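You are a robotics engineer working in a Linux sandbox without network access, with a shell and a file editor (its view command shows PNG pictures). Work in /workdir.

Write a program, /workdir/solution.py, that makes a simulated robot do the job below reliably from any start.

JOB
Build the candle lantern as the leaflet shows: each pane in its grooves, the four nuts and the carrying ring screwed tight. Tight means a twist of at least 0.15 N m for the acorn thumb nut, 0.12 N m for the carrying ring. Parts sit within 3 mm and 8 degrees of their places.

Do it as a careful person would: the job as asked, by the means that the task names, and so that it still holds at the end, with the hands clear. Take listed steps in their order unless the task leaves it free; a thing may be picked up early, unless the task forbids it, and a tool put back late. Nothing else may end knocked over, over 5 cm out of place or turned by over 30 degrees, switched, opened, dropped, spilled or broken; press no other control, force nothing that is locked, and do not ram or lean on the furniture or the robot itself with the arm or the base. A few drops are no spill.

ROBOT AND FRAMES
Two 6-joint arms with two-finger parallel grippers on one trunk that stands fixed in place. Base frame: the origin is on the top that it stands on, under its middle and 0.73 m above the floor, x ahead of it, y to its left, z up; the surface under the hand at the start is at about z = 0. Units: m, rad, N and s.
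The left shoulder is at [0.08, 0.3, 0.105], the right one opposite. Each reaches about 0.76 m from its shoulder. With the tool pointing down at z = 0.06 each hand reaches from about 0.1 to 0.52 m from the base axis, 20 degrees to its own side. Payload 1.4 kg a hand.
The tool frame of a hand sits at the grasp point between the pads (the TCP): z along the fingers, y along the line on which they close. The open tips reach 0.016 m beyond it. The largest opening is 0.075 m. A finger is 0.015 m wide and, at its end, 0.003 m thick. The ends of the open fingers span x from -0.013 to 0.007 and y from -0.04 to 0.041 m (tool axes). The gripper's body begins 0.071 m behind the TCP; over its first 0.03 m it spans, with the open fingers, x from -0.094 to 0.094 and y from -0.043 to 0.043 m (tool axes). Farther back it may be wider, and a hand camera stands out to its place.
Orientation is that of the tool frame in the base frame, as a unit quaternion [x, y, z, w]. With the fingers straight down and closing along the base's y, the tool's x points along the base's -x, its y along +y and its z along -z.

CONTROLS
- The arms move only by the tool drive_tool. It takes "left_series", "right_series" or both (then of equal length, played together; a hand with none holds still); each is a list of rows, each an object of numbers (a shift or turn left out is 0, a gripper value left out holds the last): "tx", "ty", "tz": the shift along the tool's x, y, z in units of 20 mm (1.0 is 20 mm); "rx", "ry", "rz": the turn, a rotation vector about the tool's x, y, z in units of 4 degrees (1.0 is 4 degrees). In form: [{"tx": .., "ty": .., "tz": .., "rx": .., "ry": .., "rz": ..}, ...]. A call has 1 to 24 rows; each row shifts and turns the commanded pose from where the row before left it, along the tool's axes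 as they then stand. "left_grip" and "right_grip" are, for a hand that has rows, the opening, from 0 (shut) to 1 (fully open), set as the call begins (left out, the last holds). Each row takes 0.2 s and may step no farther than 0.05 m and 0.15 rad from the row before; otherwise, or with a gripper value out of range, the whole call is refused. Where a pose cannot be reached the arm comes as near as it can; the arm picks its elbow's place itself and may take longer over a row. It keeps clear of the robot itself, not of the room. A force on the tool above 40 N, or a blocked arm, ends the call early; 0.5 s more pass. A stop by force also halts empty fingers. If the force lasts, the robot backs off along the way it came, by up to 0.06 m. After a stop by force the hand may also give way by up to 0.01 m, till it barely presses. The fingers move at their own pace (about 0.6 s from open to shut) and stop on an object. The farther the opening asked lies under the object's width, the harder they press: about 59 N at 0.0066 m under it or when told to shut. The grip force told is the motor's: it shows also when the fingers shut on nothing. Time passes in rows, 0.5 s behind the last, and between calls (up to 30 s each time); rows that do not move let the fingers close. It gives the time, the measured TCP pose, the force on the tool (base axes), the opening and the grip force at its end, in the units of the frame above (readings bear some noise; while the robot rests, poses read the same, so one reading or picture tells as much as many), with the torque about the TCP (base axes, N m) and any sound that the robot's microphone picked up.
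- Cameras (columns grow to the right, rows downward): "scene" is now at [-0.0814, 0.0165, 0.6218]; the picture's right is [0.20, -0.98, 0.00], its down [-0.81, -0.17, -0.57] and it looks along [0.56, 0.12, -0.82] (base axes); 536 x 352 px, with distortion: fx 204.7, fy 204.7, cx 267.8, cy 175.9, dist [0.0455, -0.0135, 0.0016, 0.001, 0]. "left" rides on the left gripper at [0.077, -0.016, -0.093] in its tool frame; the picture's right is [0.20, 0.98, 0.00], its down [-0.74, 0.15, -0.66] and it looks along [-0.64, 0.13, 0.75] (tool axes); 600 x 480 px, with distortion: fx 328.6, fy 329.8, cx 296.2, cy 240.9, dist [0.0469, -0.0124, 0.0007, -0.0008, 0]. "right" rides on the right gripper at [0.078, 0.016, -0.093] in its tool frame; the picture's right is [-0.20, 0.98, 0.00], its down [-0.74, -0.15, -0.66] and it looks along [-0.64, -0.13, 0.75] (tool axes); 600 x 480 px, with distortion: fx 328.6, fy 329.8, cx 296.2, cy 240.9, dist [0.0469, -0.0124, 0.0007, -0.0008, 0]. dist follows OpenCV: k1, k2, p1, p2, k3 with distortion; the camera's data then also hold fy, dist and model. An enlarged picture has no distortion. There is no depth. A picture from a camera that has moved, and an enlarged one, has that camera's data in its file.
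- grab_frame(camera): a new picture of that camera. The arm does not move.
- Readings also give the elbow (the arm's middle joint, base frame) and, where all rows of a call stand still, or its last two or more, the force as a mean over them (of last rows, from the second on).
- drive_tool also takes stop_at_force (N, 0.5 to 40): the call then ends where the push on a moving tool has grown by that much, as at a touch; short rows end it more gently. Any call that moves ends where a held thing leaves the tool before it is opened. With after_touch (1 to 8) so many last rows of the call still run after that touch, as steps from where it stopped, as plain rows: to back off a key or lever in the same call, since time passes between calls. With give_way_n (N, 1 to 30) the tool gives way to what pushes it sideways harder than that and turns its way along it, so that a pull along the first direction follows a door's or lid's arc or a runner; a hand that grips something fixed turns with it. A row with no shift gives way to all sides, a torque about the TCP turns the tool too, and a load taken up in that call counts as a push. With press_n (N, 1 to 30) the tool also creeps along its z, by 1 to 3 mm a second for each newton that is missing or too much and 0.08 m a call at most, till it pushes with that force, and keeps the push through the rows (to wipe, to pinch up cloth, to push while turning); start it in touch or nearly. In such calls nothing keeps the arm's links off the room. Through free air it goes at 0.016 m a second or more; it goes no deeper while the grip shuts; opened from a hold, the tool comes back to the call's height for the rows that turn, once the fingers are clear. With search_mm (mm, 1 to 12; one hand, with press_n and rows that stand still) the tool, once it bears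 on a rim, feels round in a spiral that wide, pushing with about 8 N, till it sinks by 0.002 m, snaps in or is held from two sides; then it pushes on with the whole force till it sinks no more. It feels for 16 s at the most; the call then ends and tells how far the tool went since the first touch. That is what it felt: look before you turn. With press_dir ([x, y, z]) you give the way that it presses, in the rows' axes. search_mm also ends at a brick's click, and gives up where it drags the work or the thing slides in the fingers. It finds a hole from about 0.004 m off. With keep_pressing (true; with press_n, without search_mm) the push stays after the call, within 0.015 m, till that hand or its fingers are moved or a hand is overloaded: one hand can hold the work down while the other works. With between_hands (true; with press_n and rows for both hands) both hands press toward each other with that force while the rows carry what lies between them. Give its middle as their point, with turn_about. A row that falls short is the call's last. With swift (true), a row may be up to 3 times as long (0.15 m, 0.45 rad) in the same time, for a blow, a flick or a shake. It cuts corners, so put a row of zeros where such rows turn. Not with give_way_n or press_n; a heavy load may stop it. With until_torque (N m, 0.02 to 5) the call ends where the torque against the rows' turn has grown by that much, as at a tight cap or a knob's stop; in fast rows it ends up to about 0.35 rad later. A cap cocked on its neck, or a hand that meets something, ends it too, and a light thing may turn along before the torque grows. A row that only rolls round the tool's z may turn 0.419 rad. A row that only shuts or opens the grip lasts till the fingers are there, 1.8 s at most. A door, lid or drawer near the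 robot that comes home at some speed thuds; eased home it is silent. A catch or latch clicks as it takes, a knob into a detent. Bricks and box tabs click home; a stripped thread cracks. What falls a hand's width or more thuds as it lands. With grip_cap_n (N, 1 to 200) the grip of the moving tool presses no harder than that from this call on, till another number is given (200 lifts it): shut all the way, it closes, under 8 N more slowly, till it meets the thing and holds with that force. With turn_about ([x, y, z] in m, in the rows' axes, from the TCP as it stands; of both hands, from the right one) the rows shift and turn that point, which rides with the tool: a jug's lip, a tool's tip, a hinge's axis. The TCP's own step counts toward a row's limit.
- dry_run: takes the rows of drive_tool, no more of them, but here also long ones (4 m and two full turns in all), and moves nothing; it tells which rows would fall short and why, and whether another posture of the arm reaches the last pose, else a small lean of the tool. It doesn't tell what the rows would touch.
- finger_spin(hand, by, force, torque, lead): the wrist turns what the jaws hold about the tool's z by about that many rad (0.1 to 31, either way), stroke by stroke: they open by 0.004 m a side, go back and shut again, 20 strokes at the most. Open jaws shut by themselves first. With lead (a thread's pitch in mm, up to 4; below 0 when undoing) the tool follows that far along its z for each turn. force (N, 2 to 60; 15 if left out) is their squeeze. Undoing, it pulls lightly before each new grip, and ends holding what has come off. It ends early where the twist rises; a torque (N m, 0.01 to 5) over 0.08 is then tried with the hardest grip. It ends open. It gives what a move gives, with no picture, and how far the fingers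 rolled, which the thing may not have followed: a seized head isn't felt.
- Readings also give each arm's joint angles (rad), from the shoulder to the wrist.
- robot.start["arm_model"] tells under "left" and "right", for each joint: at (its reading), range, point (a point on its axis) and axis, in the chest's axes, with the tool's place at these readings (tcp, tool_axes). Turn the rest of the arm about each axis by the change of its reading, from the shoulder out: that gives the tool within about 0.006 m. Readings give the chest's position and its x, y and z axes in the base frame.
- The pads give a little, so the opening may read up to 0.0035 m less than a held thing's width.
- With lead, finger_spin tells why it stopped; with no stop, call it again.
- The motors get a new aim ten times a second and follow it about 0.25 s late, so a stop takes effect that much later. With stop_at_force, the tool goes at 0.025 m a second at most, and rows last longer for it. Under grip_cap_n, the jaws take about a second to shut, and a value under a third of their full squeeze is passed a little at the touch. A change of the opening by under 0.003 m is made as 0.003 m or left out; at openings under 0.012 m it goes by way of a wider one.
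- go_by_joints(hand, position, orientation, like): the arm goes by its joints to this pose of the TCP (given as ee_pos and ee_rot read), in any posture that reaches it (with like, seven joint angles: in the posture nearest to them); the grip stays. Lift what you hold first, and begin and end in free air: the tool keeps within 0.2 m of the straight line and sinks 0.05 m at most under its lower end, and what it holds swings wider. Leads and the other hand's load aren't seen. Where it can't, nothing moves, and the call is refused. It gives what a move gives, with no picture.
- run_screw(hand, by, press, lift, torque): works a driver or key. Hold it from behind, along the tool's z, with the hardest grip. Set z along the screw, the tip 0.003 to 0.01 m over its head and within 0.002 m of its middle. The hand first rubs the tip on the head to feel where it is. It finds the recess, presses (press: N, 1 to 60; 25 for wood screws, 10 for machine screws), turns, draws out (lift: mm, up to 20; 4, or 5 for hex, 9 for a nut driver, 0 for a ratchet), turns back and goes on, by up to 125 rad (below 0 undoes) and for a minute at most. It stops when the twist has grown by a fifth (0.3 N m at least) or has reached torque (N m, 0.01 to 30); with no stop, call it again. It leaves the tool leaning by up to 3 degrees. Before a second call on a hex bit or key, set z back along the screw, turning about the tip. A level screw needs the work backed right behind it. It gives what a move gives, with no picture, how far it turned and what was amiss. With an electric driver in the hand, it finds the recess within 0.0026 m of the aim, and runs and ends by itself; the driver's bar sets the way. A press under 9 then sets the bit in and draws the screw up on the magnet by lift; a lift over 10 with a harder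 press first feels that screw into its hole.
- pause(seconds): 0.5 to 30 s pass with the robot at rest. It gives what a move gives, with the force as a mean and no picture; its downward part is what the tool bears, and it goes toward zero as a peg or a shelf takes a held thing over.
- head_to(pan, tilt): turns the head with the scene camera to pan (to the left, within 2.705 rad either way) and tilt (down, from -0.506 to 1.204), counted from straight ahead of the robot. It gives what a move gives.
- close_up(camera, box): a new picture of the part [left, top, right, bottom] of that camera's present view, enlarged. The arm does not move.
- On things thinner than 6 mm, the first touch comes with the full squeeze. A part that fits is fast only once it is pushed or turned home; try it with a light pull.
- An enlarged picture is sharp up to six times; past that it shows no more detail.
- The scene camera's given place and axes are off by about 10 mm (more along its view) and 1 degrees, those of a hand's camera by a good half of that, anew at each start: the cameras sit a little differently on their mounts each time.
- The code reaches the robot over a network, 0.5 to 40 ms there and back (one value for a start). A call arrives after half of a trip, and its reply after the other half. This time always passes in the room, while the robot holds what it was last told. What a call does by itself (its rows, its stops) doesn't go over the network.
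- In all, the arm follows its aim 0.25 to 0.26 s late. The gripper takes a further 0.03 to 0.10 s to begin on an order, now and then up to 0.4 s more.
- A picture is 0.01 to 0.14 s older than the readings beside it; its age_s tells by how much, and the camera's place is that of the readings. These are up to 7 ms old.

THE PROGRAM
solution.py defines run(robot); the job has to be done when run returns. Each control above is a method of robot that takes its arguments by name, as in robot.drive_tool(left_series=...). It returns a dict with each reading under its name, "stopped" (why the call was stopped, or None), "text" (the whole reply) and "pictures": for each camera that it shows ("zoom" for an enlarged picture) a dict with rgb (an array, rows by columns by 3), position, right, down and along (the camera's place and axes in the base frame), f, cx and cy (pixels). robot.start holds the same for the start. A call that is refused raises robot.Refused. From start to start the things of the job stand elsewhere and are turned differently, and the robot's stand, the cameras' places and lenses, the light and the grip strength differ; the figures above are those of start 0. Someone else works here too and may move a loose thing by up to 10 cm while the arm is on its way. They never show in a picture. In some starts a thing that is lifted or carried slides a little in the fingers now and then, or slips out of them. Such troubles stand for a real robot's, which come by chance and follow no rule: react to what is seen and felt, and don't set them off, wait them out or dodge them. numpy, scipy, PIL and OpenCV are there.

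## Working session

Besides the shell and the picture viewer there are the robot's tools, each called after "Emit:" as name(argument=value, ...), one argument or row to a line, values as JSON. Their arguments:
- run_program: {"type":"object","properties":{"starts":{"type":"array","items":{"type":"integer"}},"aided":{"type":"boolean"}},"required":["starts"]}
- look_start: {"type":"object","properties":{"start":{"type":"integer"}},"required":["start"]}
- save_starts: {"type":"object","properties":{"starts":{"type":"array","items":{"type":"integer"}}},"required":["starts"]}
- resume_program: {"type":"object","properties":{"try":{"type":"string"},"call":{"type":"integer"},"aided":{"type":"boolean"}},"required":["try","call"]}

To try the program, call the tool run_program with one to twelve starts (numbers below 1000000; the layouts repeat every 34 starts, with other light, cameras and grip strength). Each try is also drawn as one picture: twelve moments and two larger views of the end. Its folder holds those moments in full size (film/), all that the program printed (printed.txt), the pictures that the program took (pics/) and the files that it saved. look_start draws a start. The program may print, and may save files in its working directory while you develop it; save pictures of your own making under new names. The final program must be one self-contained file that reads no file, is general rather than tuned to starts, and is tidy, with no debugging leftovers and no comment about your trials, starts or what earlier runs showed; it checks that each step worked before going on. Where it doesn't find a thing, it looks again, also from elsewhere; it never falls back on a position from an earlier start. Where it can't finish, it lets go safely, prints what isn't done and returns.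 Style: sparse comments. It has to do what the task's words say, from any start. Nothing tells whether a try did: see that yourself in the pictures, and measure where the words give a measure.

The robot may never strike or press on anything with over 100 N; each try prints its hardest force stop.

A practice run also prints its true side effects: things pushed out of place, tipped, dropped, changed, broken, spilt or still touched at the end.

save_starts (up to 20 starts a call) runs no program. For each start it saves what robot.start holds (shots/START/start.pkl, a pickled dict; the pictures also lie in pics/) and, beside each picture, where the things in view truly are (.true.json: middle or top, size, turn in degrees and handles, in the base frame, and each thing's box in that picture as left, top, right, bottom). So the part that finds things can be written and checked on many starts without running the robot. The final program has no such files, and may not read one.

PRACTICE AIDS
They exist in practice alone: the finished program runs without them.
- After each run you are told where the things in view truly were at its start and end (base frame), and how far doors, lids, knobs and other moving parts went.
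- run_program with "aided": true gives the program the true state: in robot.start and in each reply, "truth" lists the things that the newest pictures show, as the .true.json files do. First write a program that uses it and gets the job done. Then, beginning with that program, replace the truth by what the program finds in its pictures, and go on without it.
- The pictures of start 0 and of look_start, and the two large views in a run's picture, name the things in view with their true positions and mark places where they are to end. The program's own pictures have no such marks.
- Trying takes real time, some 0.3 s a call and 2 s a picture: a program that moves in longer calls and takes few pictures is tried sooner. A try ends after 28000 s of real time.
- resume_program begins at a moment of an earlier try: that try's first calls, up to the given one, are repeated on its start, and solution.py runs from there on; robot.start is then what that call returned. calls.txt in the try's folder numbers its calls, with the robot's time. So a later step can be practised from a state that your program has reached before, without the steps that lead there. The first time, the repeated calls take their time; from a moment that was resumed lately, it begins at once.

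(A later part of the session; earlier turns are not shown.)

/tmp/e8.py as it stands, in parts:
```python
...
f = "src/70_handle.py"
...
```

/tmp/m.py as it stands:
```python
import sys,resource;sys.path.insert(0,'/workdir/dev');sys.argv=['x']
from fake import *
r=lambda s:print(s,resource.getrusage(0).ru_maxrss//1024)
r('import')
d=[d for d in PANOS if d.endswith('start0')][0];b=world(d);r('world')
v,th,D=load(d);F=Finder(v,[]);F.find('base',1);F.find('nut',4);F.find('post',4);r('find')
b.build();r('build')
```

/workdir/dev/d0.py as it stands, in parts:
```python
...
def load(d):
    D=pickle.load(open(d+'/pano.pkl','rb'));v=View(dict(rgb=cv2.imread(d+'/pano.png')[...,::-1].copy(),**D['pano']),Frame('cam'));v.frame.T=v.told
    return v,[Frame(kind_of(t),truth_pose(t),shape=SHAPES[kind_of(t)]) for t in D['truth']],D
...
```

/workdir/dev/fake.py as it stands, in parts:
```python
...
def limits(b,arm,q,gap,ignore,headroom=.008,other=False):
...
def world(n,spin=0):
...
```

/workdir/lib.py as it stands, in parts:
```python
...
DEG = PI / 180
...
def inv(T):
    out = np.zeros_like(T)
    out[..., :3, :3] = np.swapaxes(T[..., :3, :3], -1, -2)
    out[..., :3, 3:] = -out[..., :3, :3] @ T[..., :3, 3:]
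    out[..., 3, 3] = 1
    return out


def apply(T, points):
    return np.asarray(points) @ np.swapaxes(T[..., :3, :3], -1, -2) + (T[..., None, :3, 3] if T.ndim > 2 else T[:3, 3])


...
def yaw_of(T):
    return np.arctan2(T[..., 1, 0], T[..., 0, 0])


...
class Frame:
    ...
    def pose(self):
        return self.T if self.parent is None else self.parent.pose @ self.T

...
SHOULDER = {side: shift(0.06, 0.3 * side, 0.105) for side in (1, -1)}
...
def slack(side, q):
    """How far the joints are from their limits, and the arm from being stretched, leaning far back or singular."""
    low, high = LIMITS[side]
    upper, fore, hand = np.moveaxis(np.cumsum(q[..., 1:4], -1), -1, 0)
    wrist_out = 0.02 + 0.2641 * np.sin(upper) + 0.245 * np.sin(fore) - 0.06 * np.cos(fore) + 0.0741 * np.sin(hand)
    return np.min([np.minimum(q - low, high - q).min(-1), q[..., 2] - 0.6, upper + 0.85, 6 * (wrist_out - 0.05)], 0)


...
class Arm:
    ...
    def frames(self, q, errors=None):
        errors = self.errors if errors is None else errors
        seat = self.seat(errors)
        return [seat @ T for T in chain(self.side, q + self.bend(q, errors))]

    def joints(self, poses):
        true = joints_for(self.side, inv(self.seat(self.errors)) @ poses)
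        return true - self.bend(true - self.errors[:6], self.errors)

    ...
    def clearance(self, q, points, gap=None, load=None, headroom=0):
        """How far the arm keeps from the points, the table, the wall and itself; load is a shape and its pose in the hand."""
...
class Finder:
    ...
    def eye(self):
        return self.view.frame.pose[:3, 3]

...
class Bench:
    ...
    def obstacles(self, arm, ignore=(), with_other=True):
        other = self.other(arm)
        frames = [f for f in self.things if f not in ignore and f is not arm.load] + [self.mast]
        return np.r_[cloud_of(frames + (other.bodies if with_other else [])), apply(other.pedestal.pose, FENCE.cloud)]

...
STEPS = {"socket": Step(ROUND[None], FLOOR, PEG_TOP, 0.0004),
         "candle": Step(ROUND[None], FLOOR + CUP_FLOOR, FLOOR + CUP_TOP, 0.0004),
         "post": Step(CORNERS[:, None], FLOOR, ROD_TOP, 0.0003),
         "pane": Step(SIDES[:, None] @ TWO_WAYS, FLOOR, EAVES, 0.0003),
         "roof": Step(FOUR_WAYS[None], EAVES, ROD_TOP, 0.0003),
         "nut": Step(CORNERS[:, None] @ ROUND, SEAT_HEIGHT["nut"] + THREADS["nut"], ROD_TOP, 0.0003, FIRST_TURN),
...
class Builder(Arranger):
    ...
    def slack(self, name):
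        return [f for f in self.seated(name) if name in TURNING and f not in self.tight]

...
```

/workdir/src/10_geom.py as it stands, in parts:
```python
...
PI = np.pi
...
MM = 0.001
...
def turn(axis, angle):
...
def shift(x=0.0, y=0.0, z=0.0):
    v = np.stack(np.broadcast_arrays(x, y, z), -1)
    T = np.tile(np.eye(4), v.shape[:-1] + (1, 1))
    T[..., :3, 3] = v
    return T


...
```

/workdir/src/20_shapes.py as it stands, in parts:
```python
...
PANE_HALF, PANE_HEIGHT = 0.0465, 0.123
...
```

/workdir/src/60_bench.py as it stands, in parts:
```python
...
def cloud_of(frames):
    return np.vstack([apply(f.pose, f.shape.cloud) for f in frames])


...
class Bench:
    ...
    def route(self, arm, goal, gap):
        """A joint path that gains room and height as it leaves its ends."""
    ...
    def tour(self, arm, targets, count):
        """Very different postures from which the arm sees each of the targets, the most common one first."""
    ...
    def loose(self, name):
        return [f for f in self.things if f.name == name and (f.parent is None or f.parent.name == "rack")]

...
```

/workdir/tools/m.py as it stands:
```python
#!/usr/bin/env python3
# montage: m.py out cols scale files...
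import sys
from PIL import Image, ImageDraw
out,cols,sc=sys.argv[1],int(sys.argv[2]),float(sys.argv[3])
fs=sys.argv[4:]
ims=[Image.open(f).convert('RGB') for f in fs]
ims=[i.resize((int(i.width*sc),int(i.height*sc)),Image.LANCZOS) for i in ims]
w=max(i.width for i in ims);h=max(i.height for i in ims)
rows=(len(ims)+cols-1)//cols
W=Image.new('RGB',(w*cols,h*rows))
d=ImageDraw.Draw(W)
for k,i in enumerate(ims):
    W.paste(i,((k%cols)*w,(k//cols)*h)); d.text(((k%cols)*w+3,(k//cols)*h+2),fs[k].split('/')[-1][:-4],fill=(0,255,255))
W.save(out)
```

```bash
cd /workdir && python3 - <<'E'
import json
for s in (62,96):
    d=json.load(open(f'/workdir/shots/{s}/pics/000_scene.true.json'))
    print(s,[(t['centre'],t['yaw'],t['tilt']) for t in d if 'pane' in t['name']])
import pickle,numpy as np
W=pickle.load(open('dev/worlds.pkl','rb'))
for n in (27,28):print(W[n]['wall'].round(2)[:2],[(k,T[:3,3].round(3)) for k,T in W[n]['things'] if k in('rack','pane','ring','post')],[T[:2,3] for T,c in W[n]['leaflet']])
E
(TOUR=1 T=40 W=1 V=1 timeout 60 python3 dev/fake.py 27 | cut -c1-400 | tail -20); grep -n "done\|TROUBLE" runs/044_start27/log.txt | cut -c1-150 | head -12; python3 tools/m.py /tmp/a.png 1 1 runs/044_start27/film.png; ls runs/044_start28/ck* runs/044_start28/V* runs/044_start28/pics/* | tr '\n' ' ' | sed 's/runs.044_start28.//g' | cut -c1-1500
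```

```text
gripped post 20.0 10 0.0 [-0.7  0.8 -1. ]
near grip [-0.  0. -0.  0.  0.  0.]
gripped post 20.0 10 0.0 [-0.7  0.1 -0.7]
done advance
plan post 0.0 left [np.float64(0.88), np.float64(0.0), np.float64(0.49), np.float64(0.49)]
passes 0.3
near grip [-0. -0.  0.  0.  0.  0.]
gripped post 20.0 10 0.0 [-0.7  0.8 -1. ]
near grip [ 0.  0.  0. -0.  0.  0.]
gripped post 20.0 10 0.0 [-0.7  0.1 -0.7]
done advance
plan post 0.0 left [np.float64(0.0), np.float64(0.0), np.float64(0.49), np.float64(0.49)]
passes 0
relocate post 0.2 None
the post cannot be brought to its place part [0.64 0.52] -162 base [0.08 0.12] -64 seat [0.15 0.1 ]
    left 0
    right 0
    left 3 | e0.49 c0.48 t40 h-64  | e0.39 c0.39 t32 h-64 h-base+6
    right 10 | e0.49 c0.91 t48 h116 h-pane+6 | e0.44 c0.43 t40 h116  | e-1.06 c0.76 t56 h25 h-post+3 L3-mast-6 h-mast-14
27 tour 9 9 site0.00 soL0.0 (mv socket 0.4) soR0.4 caR1.1 site0.00 (mv post 0.2) poL0.0>1.0 poL0.0>0.5 poL0.0>0.3 poL0.0>0.0 (mv post 0.2) sim 312s cpu 17s
5:[51 c39 179s cpu27] TROUBLE the right arm was stopped in row 13 (right hand): the force on the tool passed its limit at 51 N (the readings are from 
14:[126 c80 357s cpu62] TROUBLE the right arm was stopped in row 13 (right hand): the force on the tool passed its limit at 46 N (the readings are fro
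22:[199 c121 516s cpu86] TROUBLE the right arm was stopped in row 13 (right hand): the force on the tool passed its limit at 50 N (the readings are fr
30:[273 c162 648s cpu109] TROUBLE the right arm was stopped in row 13 (right hand): the force on the tool passed its limit at 46 N (the readings are f
40:[349 c202 775s cpu142] TROUBLE the right arm was stopped in row 13 (right hand): the force on the tool passed its limit at 45 N (the readings are f
48:[423 c243 901s cpu166] TROUBLE the right arm was stopped in row 13 (right hand): the force on the tool passed its limit at 45 N (the readings are f
56:[497 c285 1028s cpu190] TROUBLE the right arm was stopped in row 13 (right hand): the force on the tool passed its limit at 41 N (the readings are 
64:[569 c327 1148s cpu214] TROUBLE the right arm was stopped in row 13 (right hand): the force on the tool passed its limit at 43 N (the readings are 
V0790.pkl V0820.pkl ck_125.pkl ck_139.pkl ck_189.pkl ck_231.pkl ck_285.pkl ck_361.pkl ck_425.pkl ck_477.pkl ck_605.pkl ck_68.pkl ck_98.pkl pics/000_left.json pics/000_left.png pics/000_right.json pics/000_right.png pics/000_scene.json pics/000_scene.png pics/008_scene.json pics/008_scene.png pics/009_scene.json pics/009_scene.png pics/010_zoom.json pics/010_zoom.png pics/011_zoom.json pics/011_zoom.png pics/012_zoom.json pics/012_zoom.png pics/013_zoom.json pics/013_zoom.png pics/014_zoom.json pics/014_zoom.png pics/015_zoom.json pics/015_zoom.png pics/016_zoom.json pics/016_zoom.png pics/018_zoom.json pics/018_zoom.png pics/022_zoom.json pics/022_zoom.png pics/025_zoom.json pics/025_zoom.png pics/027_zoom.json pics/027_zoom.png pics/030_zoom.json pics/030_zoom.png pics/032_zoom.json pics/032_zoom.png pics/035_zoom.json pics/035_zoom.png pics/037_zoom.json pics/037_zoom.png pics/040_zoom.json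 pics/040_zoom.png pics/042_zoom.json pics/042_zoom.png pics/046_zoom.json pics/046_zoom.png pics/047_zoom.json pics/047_zoom.png pics/051_zoom.json pics/051_zoom.png pics/053_zoom.json pics/053_zoom.png pics/056_zoom.json pics/056_zoom.png pics/058_zoom.json pics/058_zoom.png pics/061_zoom.json pics/061_zoom.png pics/063_zoom.json pics/063_zoom.png pics/066_zoom.json pics/066_zoom.png pics/068_zoom.json pics/068_zoom.png pics/071_zoom.json pics/071_zoom.png pics/075_zoom.json pics/075_zoom.png pics/076_zoom.json pics/076_zoom.png pics/077_scene.json pics/077_scene.png pics/078_zoom.json Traceback (most recent call last):
  File "<stdin>", line 4, in <module>
TypeError: string indices must be integers, not 'str'
```

View /tmp/a.png

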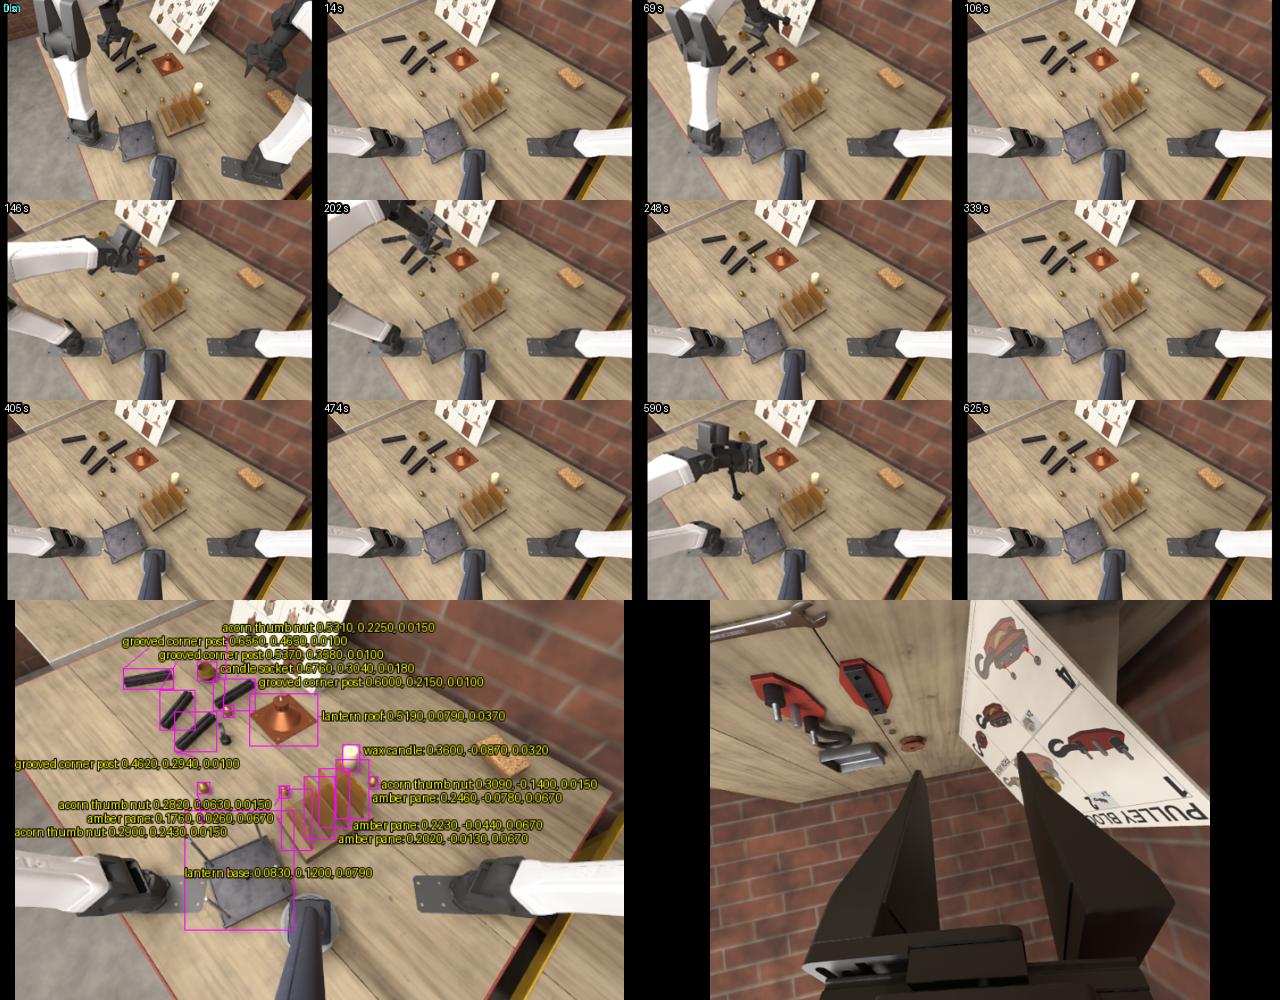

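```bash
cd /workdir && sed -n 38,42p runs/044_start27/calls.txt | cut -c1-300; diff <(grep -n "PARKED =\|WAITING =\|FOLDED =" bak/044/60_bench.py) <(grep -n "PARKED =\|WAITING =\|FOLDED =" src/60_bench.py); grep -c "wall" bak/044/*.py | tr '\n' ' '; cat > dev/k6.py <<'E'
from fake import *
import json
np.set_printoptions(precision=3)
for s in (62,96):
    d=json.load(open(f'/workdir/shots/{s}/pics/000_scene.true.json'));d=[v for v in d.values() if isinstance(v,list)][0] if 'things' not in d else d['things']
    print(s,[(t['centre'],t['yaw'],t['tilt']) for t in d if 'pane' in t['name']])
b=world(27);print(b.left.wall[:2]);print([(f.name,f.T[:2,3],round(yaw_of(f.T)/DEG)) for f in b.things])
a=b.right;print('parked',a.hand.pose[:3,3],apply(inv(a.wall),cloud_of(a.bodies))[:,0].max(),a.camera.frame.pose[:3])
st=b.tour(a,[b.base]+b.loose('roof'),9);p=b.route(a,st[0][0],a.gap);H=a.frames(p)[-1][::6,:3,3];print(np.c_[H,apply(inv(a.wall),H)[:,0]])
W=pickle.load(open('/workdir/dev/worlds.pkl','rb'))
print([(n,round(yaw_of(w['wall'])/DEG),round(-apply(inv(w['wall']),SHOULDER[-1][:3,3])[0],2),round(-apply(inv(w['wall']),SHOULDER[1][:3,3])[0],2)) for n,w in W.items()])
b=world(28);print([(f.name,f.pose[:3,3],round(yaw_of(f.pose)/DEG)) for f in b.things if f.name in('rack','pane')])
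E
python3 dev/k6.py; python3 tools/m.py /tmp/a.png 3 1 runs/044_start27/pics/008_scene.png runs/044_start28/pics/01[0-3]_zoom.png
```

```text
38 81.1 s close_up
39 86.5 s drive_tool
40 89.3 s drive_tool
41 89.3 s grab_frame
42 89.4 s close_up
0a1,3
> 3:PARKED = np.array([2.2, 0.3, 1.2, 0.9, 0, 0])
> 4:WAITING = np.array([0.2, -0.1, 1.3, 1.3, 0, 0])
> 5:FOLDED = np.array([0, -0.4, 1.3, 1.35, 0, 0])
62 [([0.19, -0.304, 0.024], -92.0, 110), ([0.269, -0.299, 0.067], -83.0, 5), ([0.32, -0.294, 0.067], -83.0, 5), ([0.354, -0.287, 0.067], -83.0, 3)]
96 [([0.19, -0.304, 0.024], -92.0, 110), ([0.269, -0.299, 0.067], -83.0, 5), ([0.32, -0.294, 0.067], -83.0, 5), ([0.354, -0.287, 0.067], -83.0, 3)]
[[ 0.719  0.695  0.     0.468]
 [-0.695  0.719  0.    -0.452]]
[('base', array([0.083, 0.12 ]), -64), ('socket', array([0.676, 0.304]), 45), ('candle', array([ 0.36 , -0.087]), 164), ('post', array([0.408, 0.326]), -31), ('post', array([0.555, 0.258]), -44), ('post', array([0.478, 0.377]), -18), ('post', array([0.637, 0.524]), -72), ('roof', array([0.519, 0.079]), 38), ('nut', array([ 0.309, -0.14 ]), 124), ('nut', array([0.282, 0.063]), 61), ('nut', array([0.531, 0.225]), 41), ('nut', array([0.29 , 0.243]), 128), ('rack', array([ 0.212, -0.027]), -146), ('pane', array([ 0.   , -0.063]), 0), ('pane', array([ 0.   , -0.021]), 0), ('pane', array([-0.   ,  0.021]), 0), ('pane', array([0.   , 0.063]), 0), ('ring', array([0.387, 0.413]), 29), ('leaflet', array([0.789, 0.169]), -50)]
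parked [-0.215 -0.678  0.228] -0.2644538255200524 [[ 0.704 -0.183 -0.686 -0.133]
 [-0.697  0.009 -0.717 -0.591]
 [ 0.138  0.983 -0.121  0.244]]
[[-0.215 -0.678  0.228 -0.334]
 [-0.166 -0.699  0.253 -0.283]
 [-0.114 -0.712  0.279 -0.238]
 [-0.063 -0.717  0.303 -0.197]
 [-0.012 -0.715  0.327 -0.162]
 [ 0.036 -0.705  0.349 -0.135]
 [ 0.08  -0.689  0.371 -0.114]
 [ 0.12  -0.667  0.392 -0.101]
 [ 0.154 -0.64   0.411 -0.095]
 [ 0.182 -0.609  0.429 -0.096]
 [ 0.213 -0.591  0.424 -0.086]
 [ 0.26  -0.572  0.393 -0.066]
 [ 0.302 -0.544  0.362 -0.055]
 [ 0.338 -0.508  0.332 -0.054]
 [ 0.367 -0.465  0.302 -0.063]
 [ 0.384 -0.425  0.278 -0.079]
 [ 0.413 -0.385  0.268 -0.085]
 [ 0.437 -0.339  0.256 -0.1  ]
 [ 0.455 -0.288  0.244 -0.123]
 [ 0.465 -0.234  0.23  -0.153]
 [ 0.467 -0.178  0.215 -0.191]
 [ 0.46  -0.121  0.199 -0.235]
 [ 0.445 -0.064  0.182 -0.286]]
[(0, -2, np.float64(0.77), np.float64(0.79)), (10, 2, np.float64(0.75), np.float64(0.73)), (13, 0, np.float64(0.77), np.float64(0.77)), (16, 0, np.float64(0.67), np.float64(0.67)), (18, 0, np.float64(0.77), np.float64(0.77)), (2, 0, np.float64(0.74), np.float64(0.74)), (3, 0, np.float64(0.76), np.float64(0.76)), (4, -2, np.float64(0.78), np.float64(0.8)), (5, 0, np.float64(0.74), np.float64(0.74)), (7, -2, np.float64(0.75), np.float64(0.77)), (9, 0, np.float64(0.82), np.float64(0.82)), (14, 0, np.float64(0.65), np.float64(0.65)), (1, 0, np.float64(0.79), np.float64(0.79)), (6, -2, np.float64(0.75), np.float64(0.77)), (8, -2, np.float64(0.77), np.float64(0.79)), (11, 2, np.float64(0.81), np.float64(0.79)), (12, 0, np.float64(0.73), np.float64(0.73)), (15, 2, np.float64(0.78), np.float64(0.76)), (17, 0, np.float64(0.74), np.float64(0.74)), (19, 2, np.float64(0.79), np.float64(0.77)), (20, 0, np.float64(0.77), np.float64(0.77)), (21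, 0, np.float64(0.7), np.float64(0.7)), (22, 0, np.float64(0.8), np.float64(0.8)), (23, 2, np.float64(0.82), np.float64(0.8)), (24, 44, np.float64(0.87), np.float64(0.45)), (25, 0, np.float64(0.79), np.float64(0.79)), (26, 2, np.float64(0.81), np.float64(0.79)), (28, 0, np.float64(0.74), np.float64(0.74)), (29, 0, np.float64(0.77), np.float64(0.77)), (30, 0, np.float64(0.74), np.float64(0.74)), (27, -44, np.float64(0.4), np.float64(0.82)), (31, 2, np.float64(0.73), np.float64(0.71)), (32, -2, np.float64(0.78), np.float64(0.8)), (33, 2, np.float64(0.78), np.float64(0.76))]
[('rack', array([ 0.292, -0.298, -0.   ]), -82), ('pane', array([ 0.229, -0.307,  0.006]), -82), ('pane', array([ 0.271, -0.3  ,  0.006]), -82), ('pane', array([ 0.312, -0.295,  0.006]), -82), ('pane', array([ 0.354, -0.289,  0.006]), -82)]grep: bak/044/60_bench.py: No such file or directory
grep: bak/044/*.py: No such file or directory
```

View /tmp/a.png

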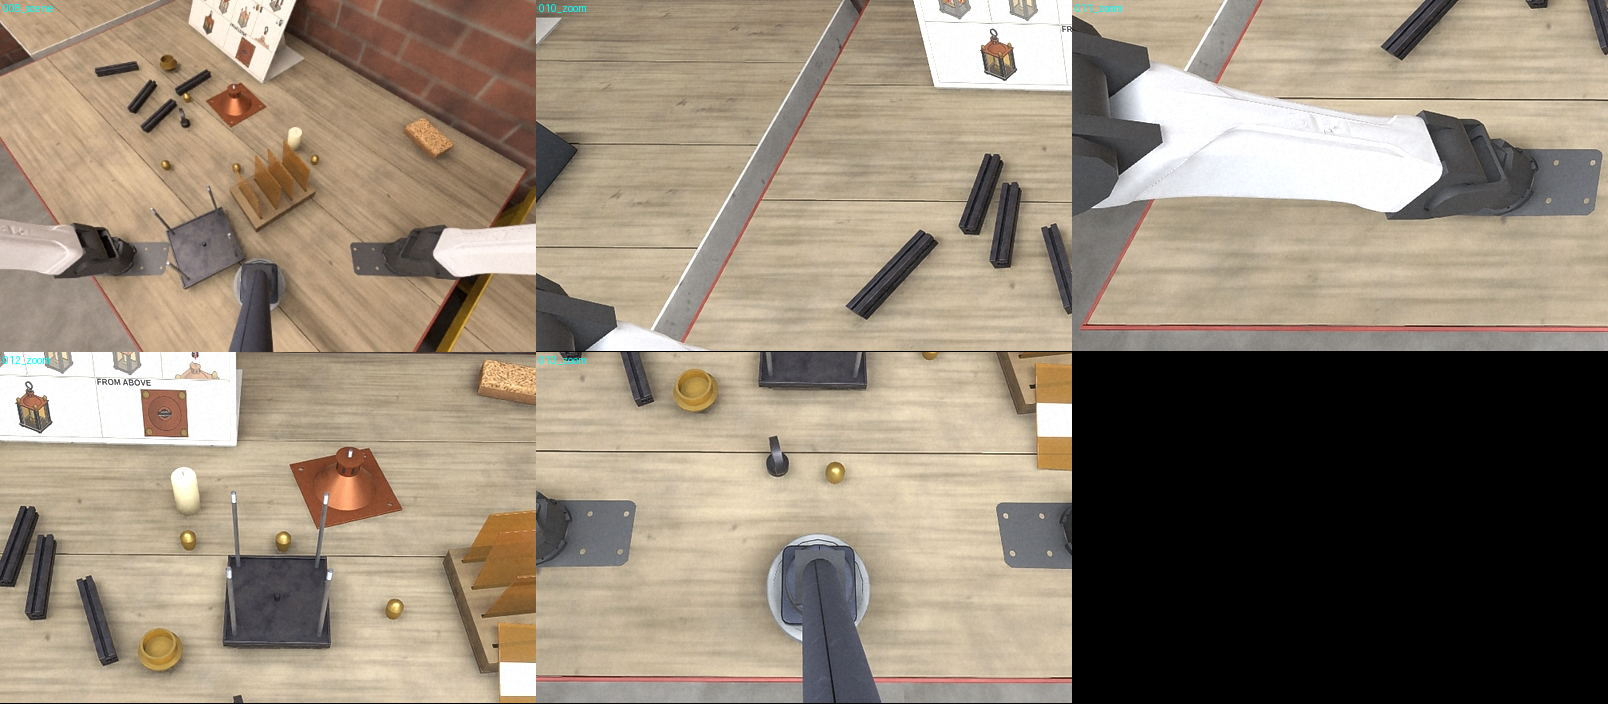

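```bash
cd /workdir && sed -n '/^def finger_shape\|^def hand_shape\|^FINGERS\|^HANDS\|^FENCE\|^PEDESTAL\|^MAST\|^ARM_LINKS/,/^$/p' src/20_shapes.py | head -60; grep -n "def tool" -A4 src/10_geom.py; cat > dev/k7.py <<'E'
from fake import *
np.set_printoptions(precision=3)
def w28():
    b=world(28)
    for name,n in (('socket',1),('candle',1),('post',4)):
        for k,f in enumerate(b.loose(name)):f.parent=b.base;f.T=STEPS[name].seats[k,0]
    P=b.loose('pane')
    for k,f in enumerate(P[1:]):f.parent=b.base;f.T=STEPS['pane'].seats[k,0]
    p=P[0];p.parent=None;p.T=shift(.19,-.304,.024)@turn(Z,-92*DEG)@turn(X,-70*DEG)@shift(z=-PANE_HEIGHT/2)
    return b,p
if __name__=='__main__':
    b,p=w28();print(apply(p.T,[(0,0,0),(0,0,.123)]))
    G=[];I=[]
    for h in range(55,120,10):
      for side in(1,-1):
        for ang in range(0,130,10):
          for sl in range(-40,41,5):
            for roll in (-20,-10,0,10,20):
              for flip in(0,1):
                d=np.array([side*np.sin(ang*DEG),0,np.cos(ang*DEG)]);pt=np.array([side*.0465,0,h*MM])
                z=-d;y=np.array([0,1.,0]);T=np.eye(4);T[:3]=np.c_[np.cross(y,z),y,z,pt]
                G.append(T@turn(X,sl*DEG)@turn(Z,roll*DEG+flip*PI)@shift(z=-.002));I.append((h,side,ang,sl,roll,flip))
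    G=p.T@np.array(G);I=np.array(I)
    for arm in b.arms:
        q=arm.joints(G);c=slack(arm.side,q)/.3;k=np.flatnonzero(c>.2);room=arm.clearance(q[k],b.obstacles(arm,[p],False),.02)
        ok=k[room>.001];r=room[room>.001];print(arm.name,len(k),len(ok))
        for j in np.argsort(abs(I[ok,3])+abs(I[ok,4])-1000*np.minimum(r,.006))[:25]:print(I[ok[j]],round(c[ok[j]],2),round(r[j]*1000,1),G[ok[j],:3,2],limits(b,arm,q[ok[j]][None],.02,[p],0))
E
time python3 dev/k7.py
```

```text
def finger_shape(side):
    """The pad lies at y = 0. Each level gives z, the x of the two edges and the thickness."""
    levels = np.array([(16, 4.8, -5.8, 2.3), (14, 5.7, -7.8, 2.6), (6, 5.9, -15.3, 3.9), (-12, 6.1, -28.6, 6.8),
                       (-24, 6.3, -36.6, 11.4), (-55, 6.3, -90, 28), (-71, 6.3, -95, 28)]) * MM
    s = Shape(0.0015)
    for pair in zip(levels, levels[1:]):
        s.solid([(x, side * (y + 0.00033), z) for z, *xs, thick in pair for x in xs for y in (0, thick)], DARK)
    z, lengthwise = s.edges[:, 2], abs(s.edges[:, 5]) > 0.3
    s.edges = s.edges[(lengthwise | (z > 0.0159)) & (z > -0.023)]
    return s

def hand_shape(side):
    s = plain((-94, 7, -43, 43, -90, -71), (-94, -70, -20, 20, -110, -90))
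    s.lathe([(30, -196), (30, -90)], DARK, shift(-0.044), outline=False)
    camera = 0.083, -0.017 * side, -0.104
    return strut(strut(s, camera, camera, 0.016), (-0.02, 0, -0.118), (0.07, -0.015 * side, -0.108), 0.005)

FINGERS = {side: finger_shape(side) for side in (1, -1)}
HANDS = {side: hand_shape(side) for side in (1, -1)}
ARM_LINKS = {1: plain((-32, 32, -38, 38, 25, 298)),
             2: plain((-90, -30, -36, 36, -20, 277), (-60, 34, -48, 48, -34, 34)),
             3: plain((-35, 35, -40, 40, -35, 40), (-90, 40, -35, 35, 40, 108))}
PEDESTAL = plain((-45, 50, -48, 48, -105, 35), (-38, 38, -112, 112, -105, -100))
# The mast and the pedestal with the margins that the controller keeps from them.
MAST = strut(Shape(), (-0.012, 0, 0.01), (-0.13, 0, 0.62), 0.048)
FENCE = Shape().lathe([(62, -105), (62, 10), (45, 30), (0, 30)], DARK).solid(
    [(i * x, j * y, z) for i, j in itertools.product((MM, -MM), repeat=2) for x, y in ((43, 94), (18, 119))
     for z in (-0.105, -0.052)], DARK)
SHAPES = {
    "base": base_shape(),
    "socket": Shape(0.002).lathe([(0, 0), (13, 0), (13, 17), (27, 17), (27, 20), (21, 20), (21, 36), (0, 36)], BRASS),
    "candle": Shape(0.003).lathe([(0, 0), (15.6, 0), (17.4, 2), (17.4, 62), (15.6, 64), (0, 64)], WAX)
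    .lathe([(1, 64), (1, 72)], DARK, outline=False),
    "post": post_shape(False),
    "grooved post": post_shape(True),
    "pane": Shape().box((-PANE_HALF, PANE_HALF), (-0.0015, 0.0015), (0, PANE_HEIGHT), AMBER),
    "rack": Shape(0.006).box((-0.06, 0.06), (-0.085, 0.085), (0, 0.03), WOOD),
    "roof": roof_shape(),
    "nut": Shape(0.0012).lathe([(0, 0), (9.1, 0), (9.1, 5), (11.03, 7.6), (11.03, 19.3), (6.3, 26), (2.5, 28.6),
                                (0, 28.8)], BRASS),
    "ring": ring_shape(),
}
129:def tool(heading, tilt):
130-    """Fingers tilted from straight down toward the heading, closing level."""
131-    return turn(Z, heading) @ turn(Y, PI - np.asarray(tilt))
132-
133-
[[ 0.132 -0.302  0.003]
 [ 0.248 -0.306  0.045]]
left 4106 26
[ 55  -1  70 -15 -20   1] 0.85 3.2 [-0.253 -0.899 -0.356] f-rack+5 h-nut+3 h-table+5 f-table+5
[ 55  -1  70 -20 -20   1] 0.75 4.3 [-0.216 -0.876 -0.431] f-rack+5 f-table+4
[115  -1  60 -20  20   0] 1.96 1.2 [-0.353 -0.802 -0.482] f-rack+1
[ 95  -1  90 -20 -20   1] 1.38 1.0 [ 0.084 -0.943 -0.321] f-rack+1 h-nut+6
[ 95  -1  80 -20 -20   1] 1.04 1.0 [-0.069 -0.924 -0.377] f-rack+1 L3-post+4
[ 55  -1  70 -25 -20   1] 0.68 3.7 [-0.176 -0.846 -0.503] f-rack+5 f-table+4
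[115  -1  60 -25  20   0] 1.76 1.2 [-0.309 -0.775 -0.552] f-rack+1
[ 55  -1  80 -25 -20   1] 1.12 1.2 [-0.034 -0.892 -0.451] f-rack+7 h-fence+4 f-fence+1 f-table+4
[115  -1  70 -25  20   0] 2.69 1.2 [-0.176 -0.846 -0.503] f-rack+1
[ 95  -1 100 -25 -20   1] 1.68 1.0 [ 0.261 -0.902 -0.343] f-rack+1 h-nut+6 h-fence+6 f-fence+5
[ 95  -1  80 -25 -20   1] 0.98 1.0 [-0.034 -0.892 -0.451] f-rack+1
[ 95  -1  90 -25 -20   1] 1.36 1.0 [ 0.113 -0.911 -0.397] f-rack+1
[ 55  -1  70 -30 -20   1] 0.63 3.2 [-0.136 -0.81  -0.571] f-rack+5 f-fence+7 f-table+3
[115  -1  60 -30  20   0] 1.53 2.0 [-0.262 -0.741 -0.618] f-rack+2
[115  -1  70 -30  20   0] 2.47 2.0 [-0.136 -0.81  -0.571] f-rack+2
[ 55  -1  80 -30 -20   1] 1.1 1.2 [-0.    -0.853 -0.521] f-rack+7 h-fence+1 f-fence+2 f-table+3
[115  -1  80 -30  20   0] 3.14 1.2 [-0.    -0.853 -0.521] L3-base+6 f-rack+1 L3-pane+6
[ 55  -1  90 -40 -10   0] 2.66 1.1 [ 0.193 -0.773 -0.604] f-rack+2 h-fence+1
[ 55  -1  70 -35 -20   1] 0.6 2.8 [-0.094 -0.767 -0.635] f-rack+5 f-fence+5 f-table+3
[115  -1  70 -35  20   0] 2.21 2.0 [-0.094 -0.767 -0.635] f-rack+2
[115  -1  60 -35  20   0] 1.25 2.0 [-0.213 -0.702 -0.679] f-rack+2
[115  -1  80 -35  20   0] 2.89 1.2 [ 0.034 -0.808 -0.588] f-rack+1
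[ 55  -1  70 -40 -20   1] 0.59 2.6 [-0.051 -0.718 -0.694] f-rack+5 f-fence+5 f-table+3
[115  -1  60 -40  20   0] 0.9 2.0 [-0.163 -0.658 -0.735] f-rack+2
[115  -1  70 -40  20   0] 1.9 1.2 [-0.051 -0.718 -0.694] f-rack+1
right 6438 249
[ 55   1  40 -25   0   0] 0.35 2.3 [-0.487  0.6   -0.635] f-rack+3
[ 65   1  50 -25   0   0] 0.29 1.6 [-0.378  0.708 -0.596] f-rack+2
[ 65   1  60 -30   0   0] 0.49 5.1 [-0.21   0.758 -0.618] f-rack+6
[ 55   1  50 -30   0   0] 0.53 2.1 [-0.329  0.675 -0.66 ] f-rack+7
[ 55   1  40 -30   0   0] 0.51 2.1 [-0.433  0.572 -0.697] f-rack+3
[ 65   1  50 -30   0   0] 0.46 1.6 [-0.329  0.675 -0.66 ] f-rack+2
[ 55   1  60 -30   0   0] 0.55 1.5 [-0.21   0.758 -0.618] h-table+6
[ 65   1  60 -35   0   0] 0.65 5.5 [-0.164  0.716 -0.679] f-rack+7
[ 65   1  70 -35   0   0] 0.69 4.5 [-0.04   0.772 -0.635] f-fence+4
[ 65   1  50 -25  10   0] 0.25 3.4 [-0.378  0.708 -0.596] f-rack+3
[ 55   1  40 -25  10   0] 0.31 2.7 [-0.487  0.6   -0.635] f-rack+5
[ 55   1  50 -25  10   0] 0.32 2.7 [-0.378  0.708 -0.596] 
[ 55   1  30 -35   0   0] 0.68 2.3 [-0.456  0.426 -0.782] f-rack+2
[ 55   1  40 -35   0   0] 0.67 2.1 [-0.375  0.54  -0.754] f-rack+3
[ 55   1  60 -35   0   0] 0.7 2.1 [-0.164  0.716 -0.679] 
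[ 55   1  50 -35   0   0] 0.68 2.1 [-0.277  0.638 -0.719] 
[ 65   1  50 -35   0   0] 0.62 1.6 [-0.277  0.638 -0.719] f-rack+2
[115  -1  10 -35   0   0] 0.2 1.2 [-0.567 -0.123 -0.815] f-rack+1
[115  -1   0 -35   0   0] 0.26 1.2 [-0.573  0.02  -0.819] f-rack+1
[ 85  -1  10 -35   0   0] 0.44 1.0 [-0.567 -0.123 -0.815] f-rack+1
[115  -1  20 -35   0   1] 0.22 1.0 [-0.537 -0.262 -0.802] f-rack+1
[105   1   0 -35   0   1] 0.34 1.0 [-0.573  0.02  -0.819] f-rack+1
[115  -1  10 -35   0   1] 0.24 1.0 [-0.567 -0.123 -0.815] f-rack+1
[115  -1   0 -35   0   1] 0.27 1.0 [-0.573  0.02  -0.819] f-rack+1
[ 65   1  60 -30  10   0] 0.44 5.9 [-0.21   0.758 -0.618] 
real	0m5.183s
user	0m5.089s
sys	0m0.084s
```

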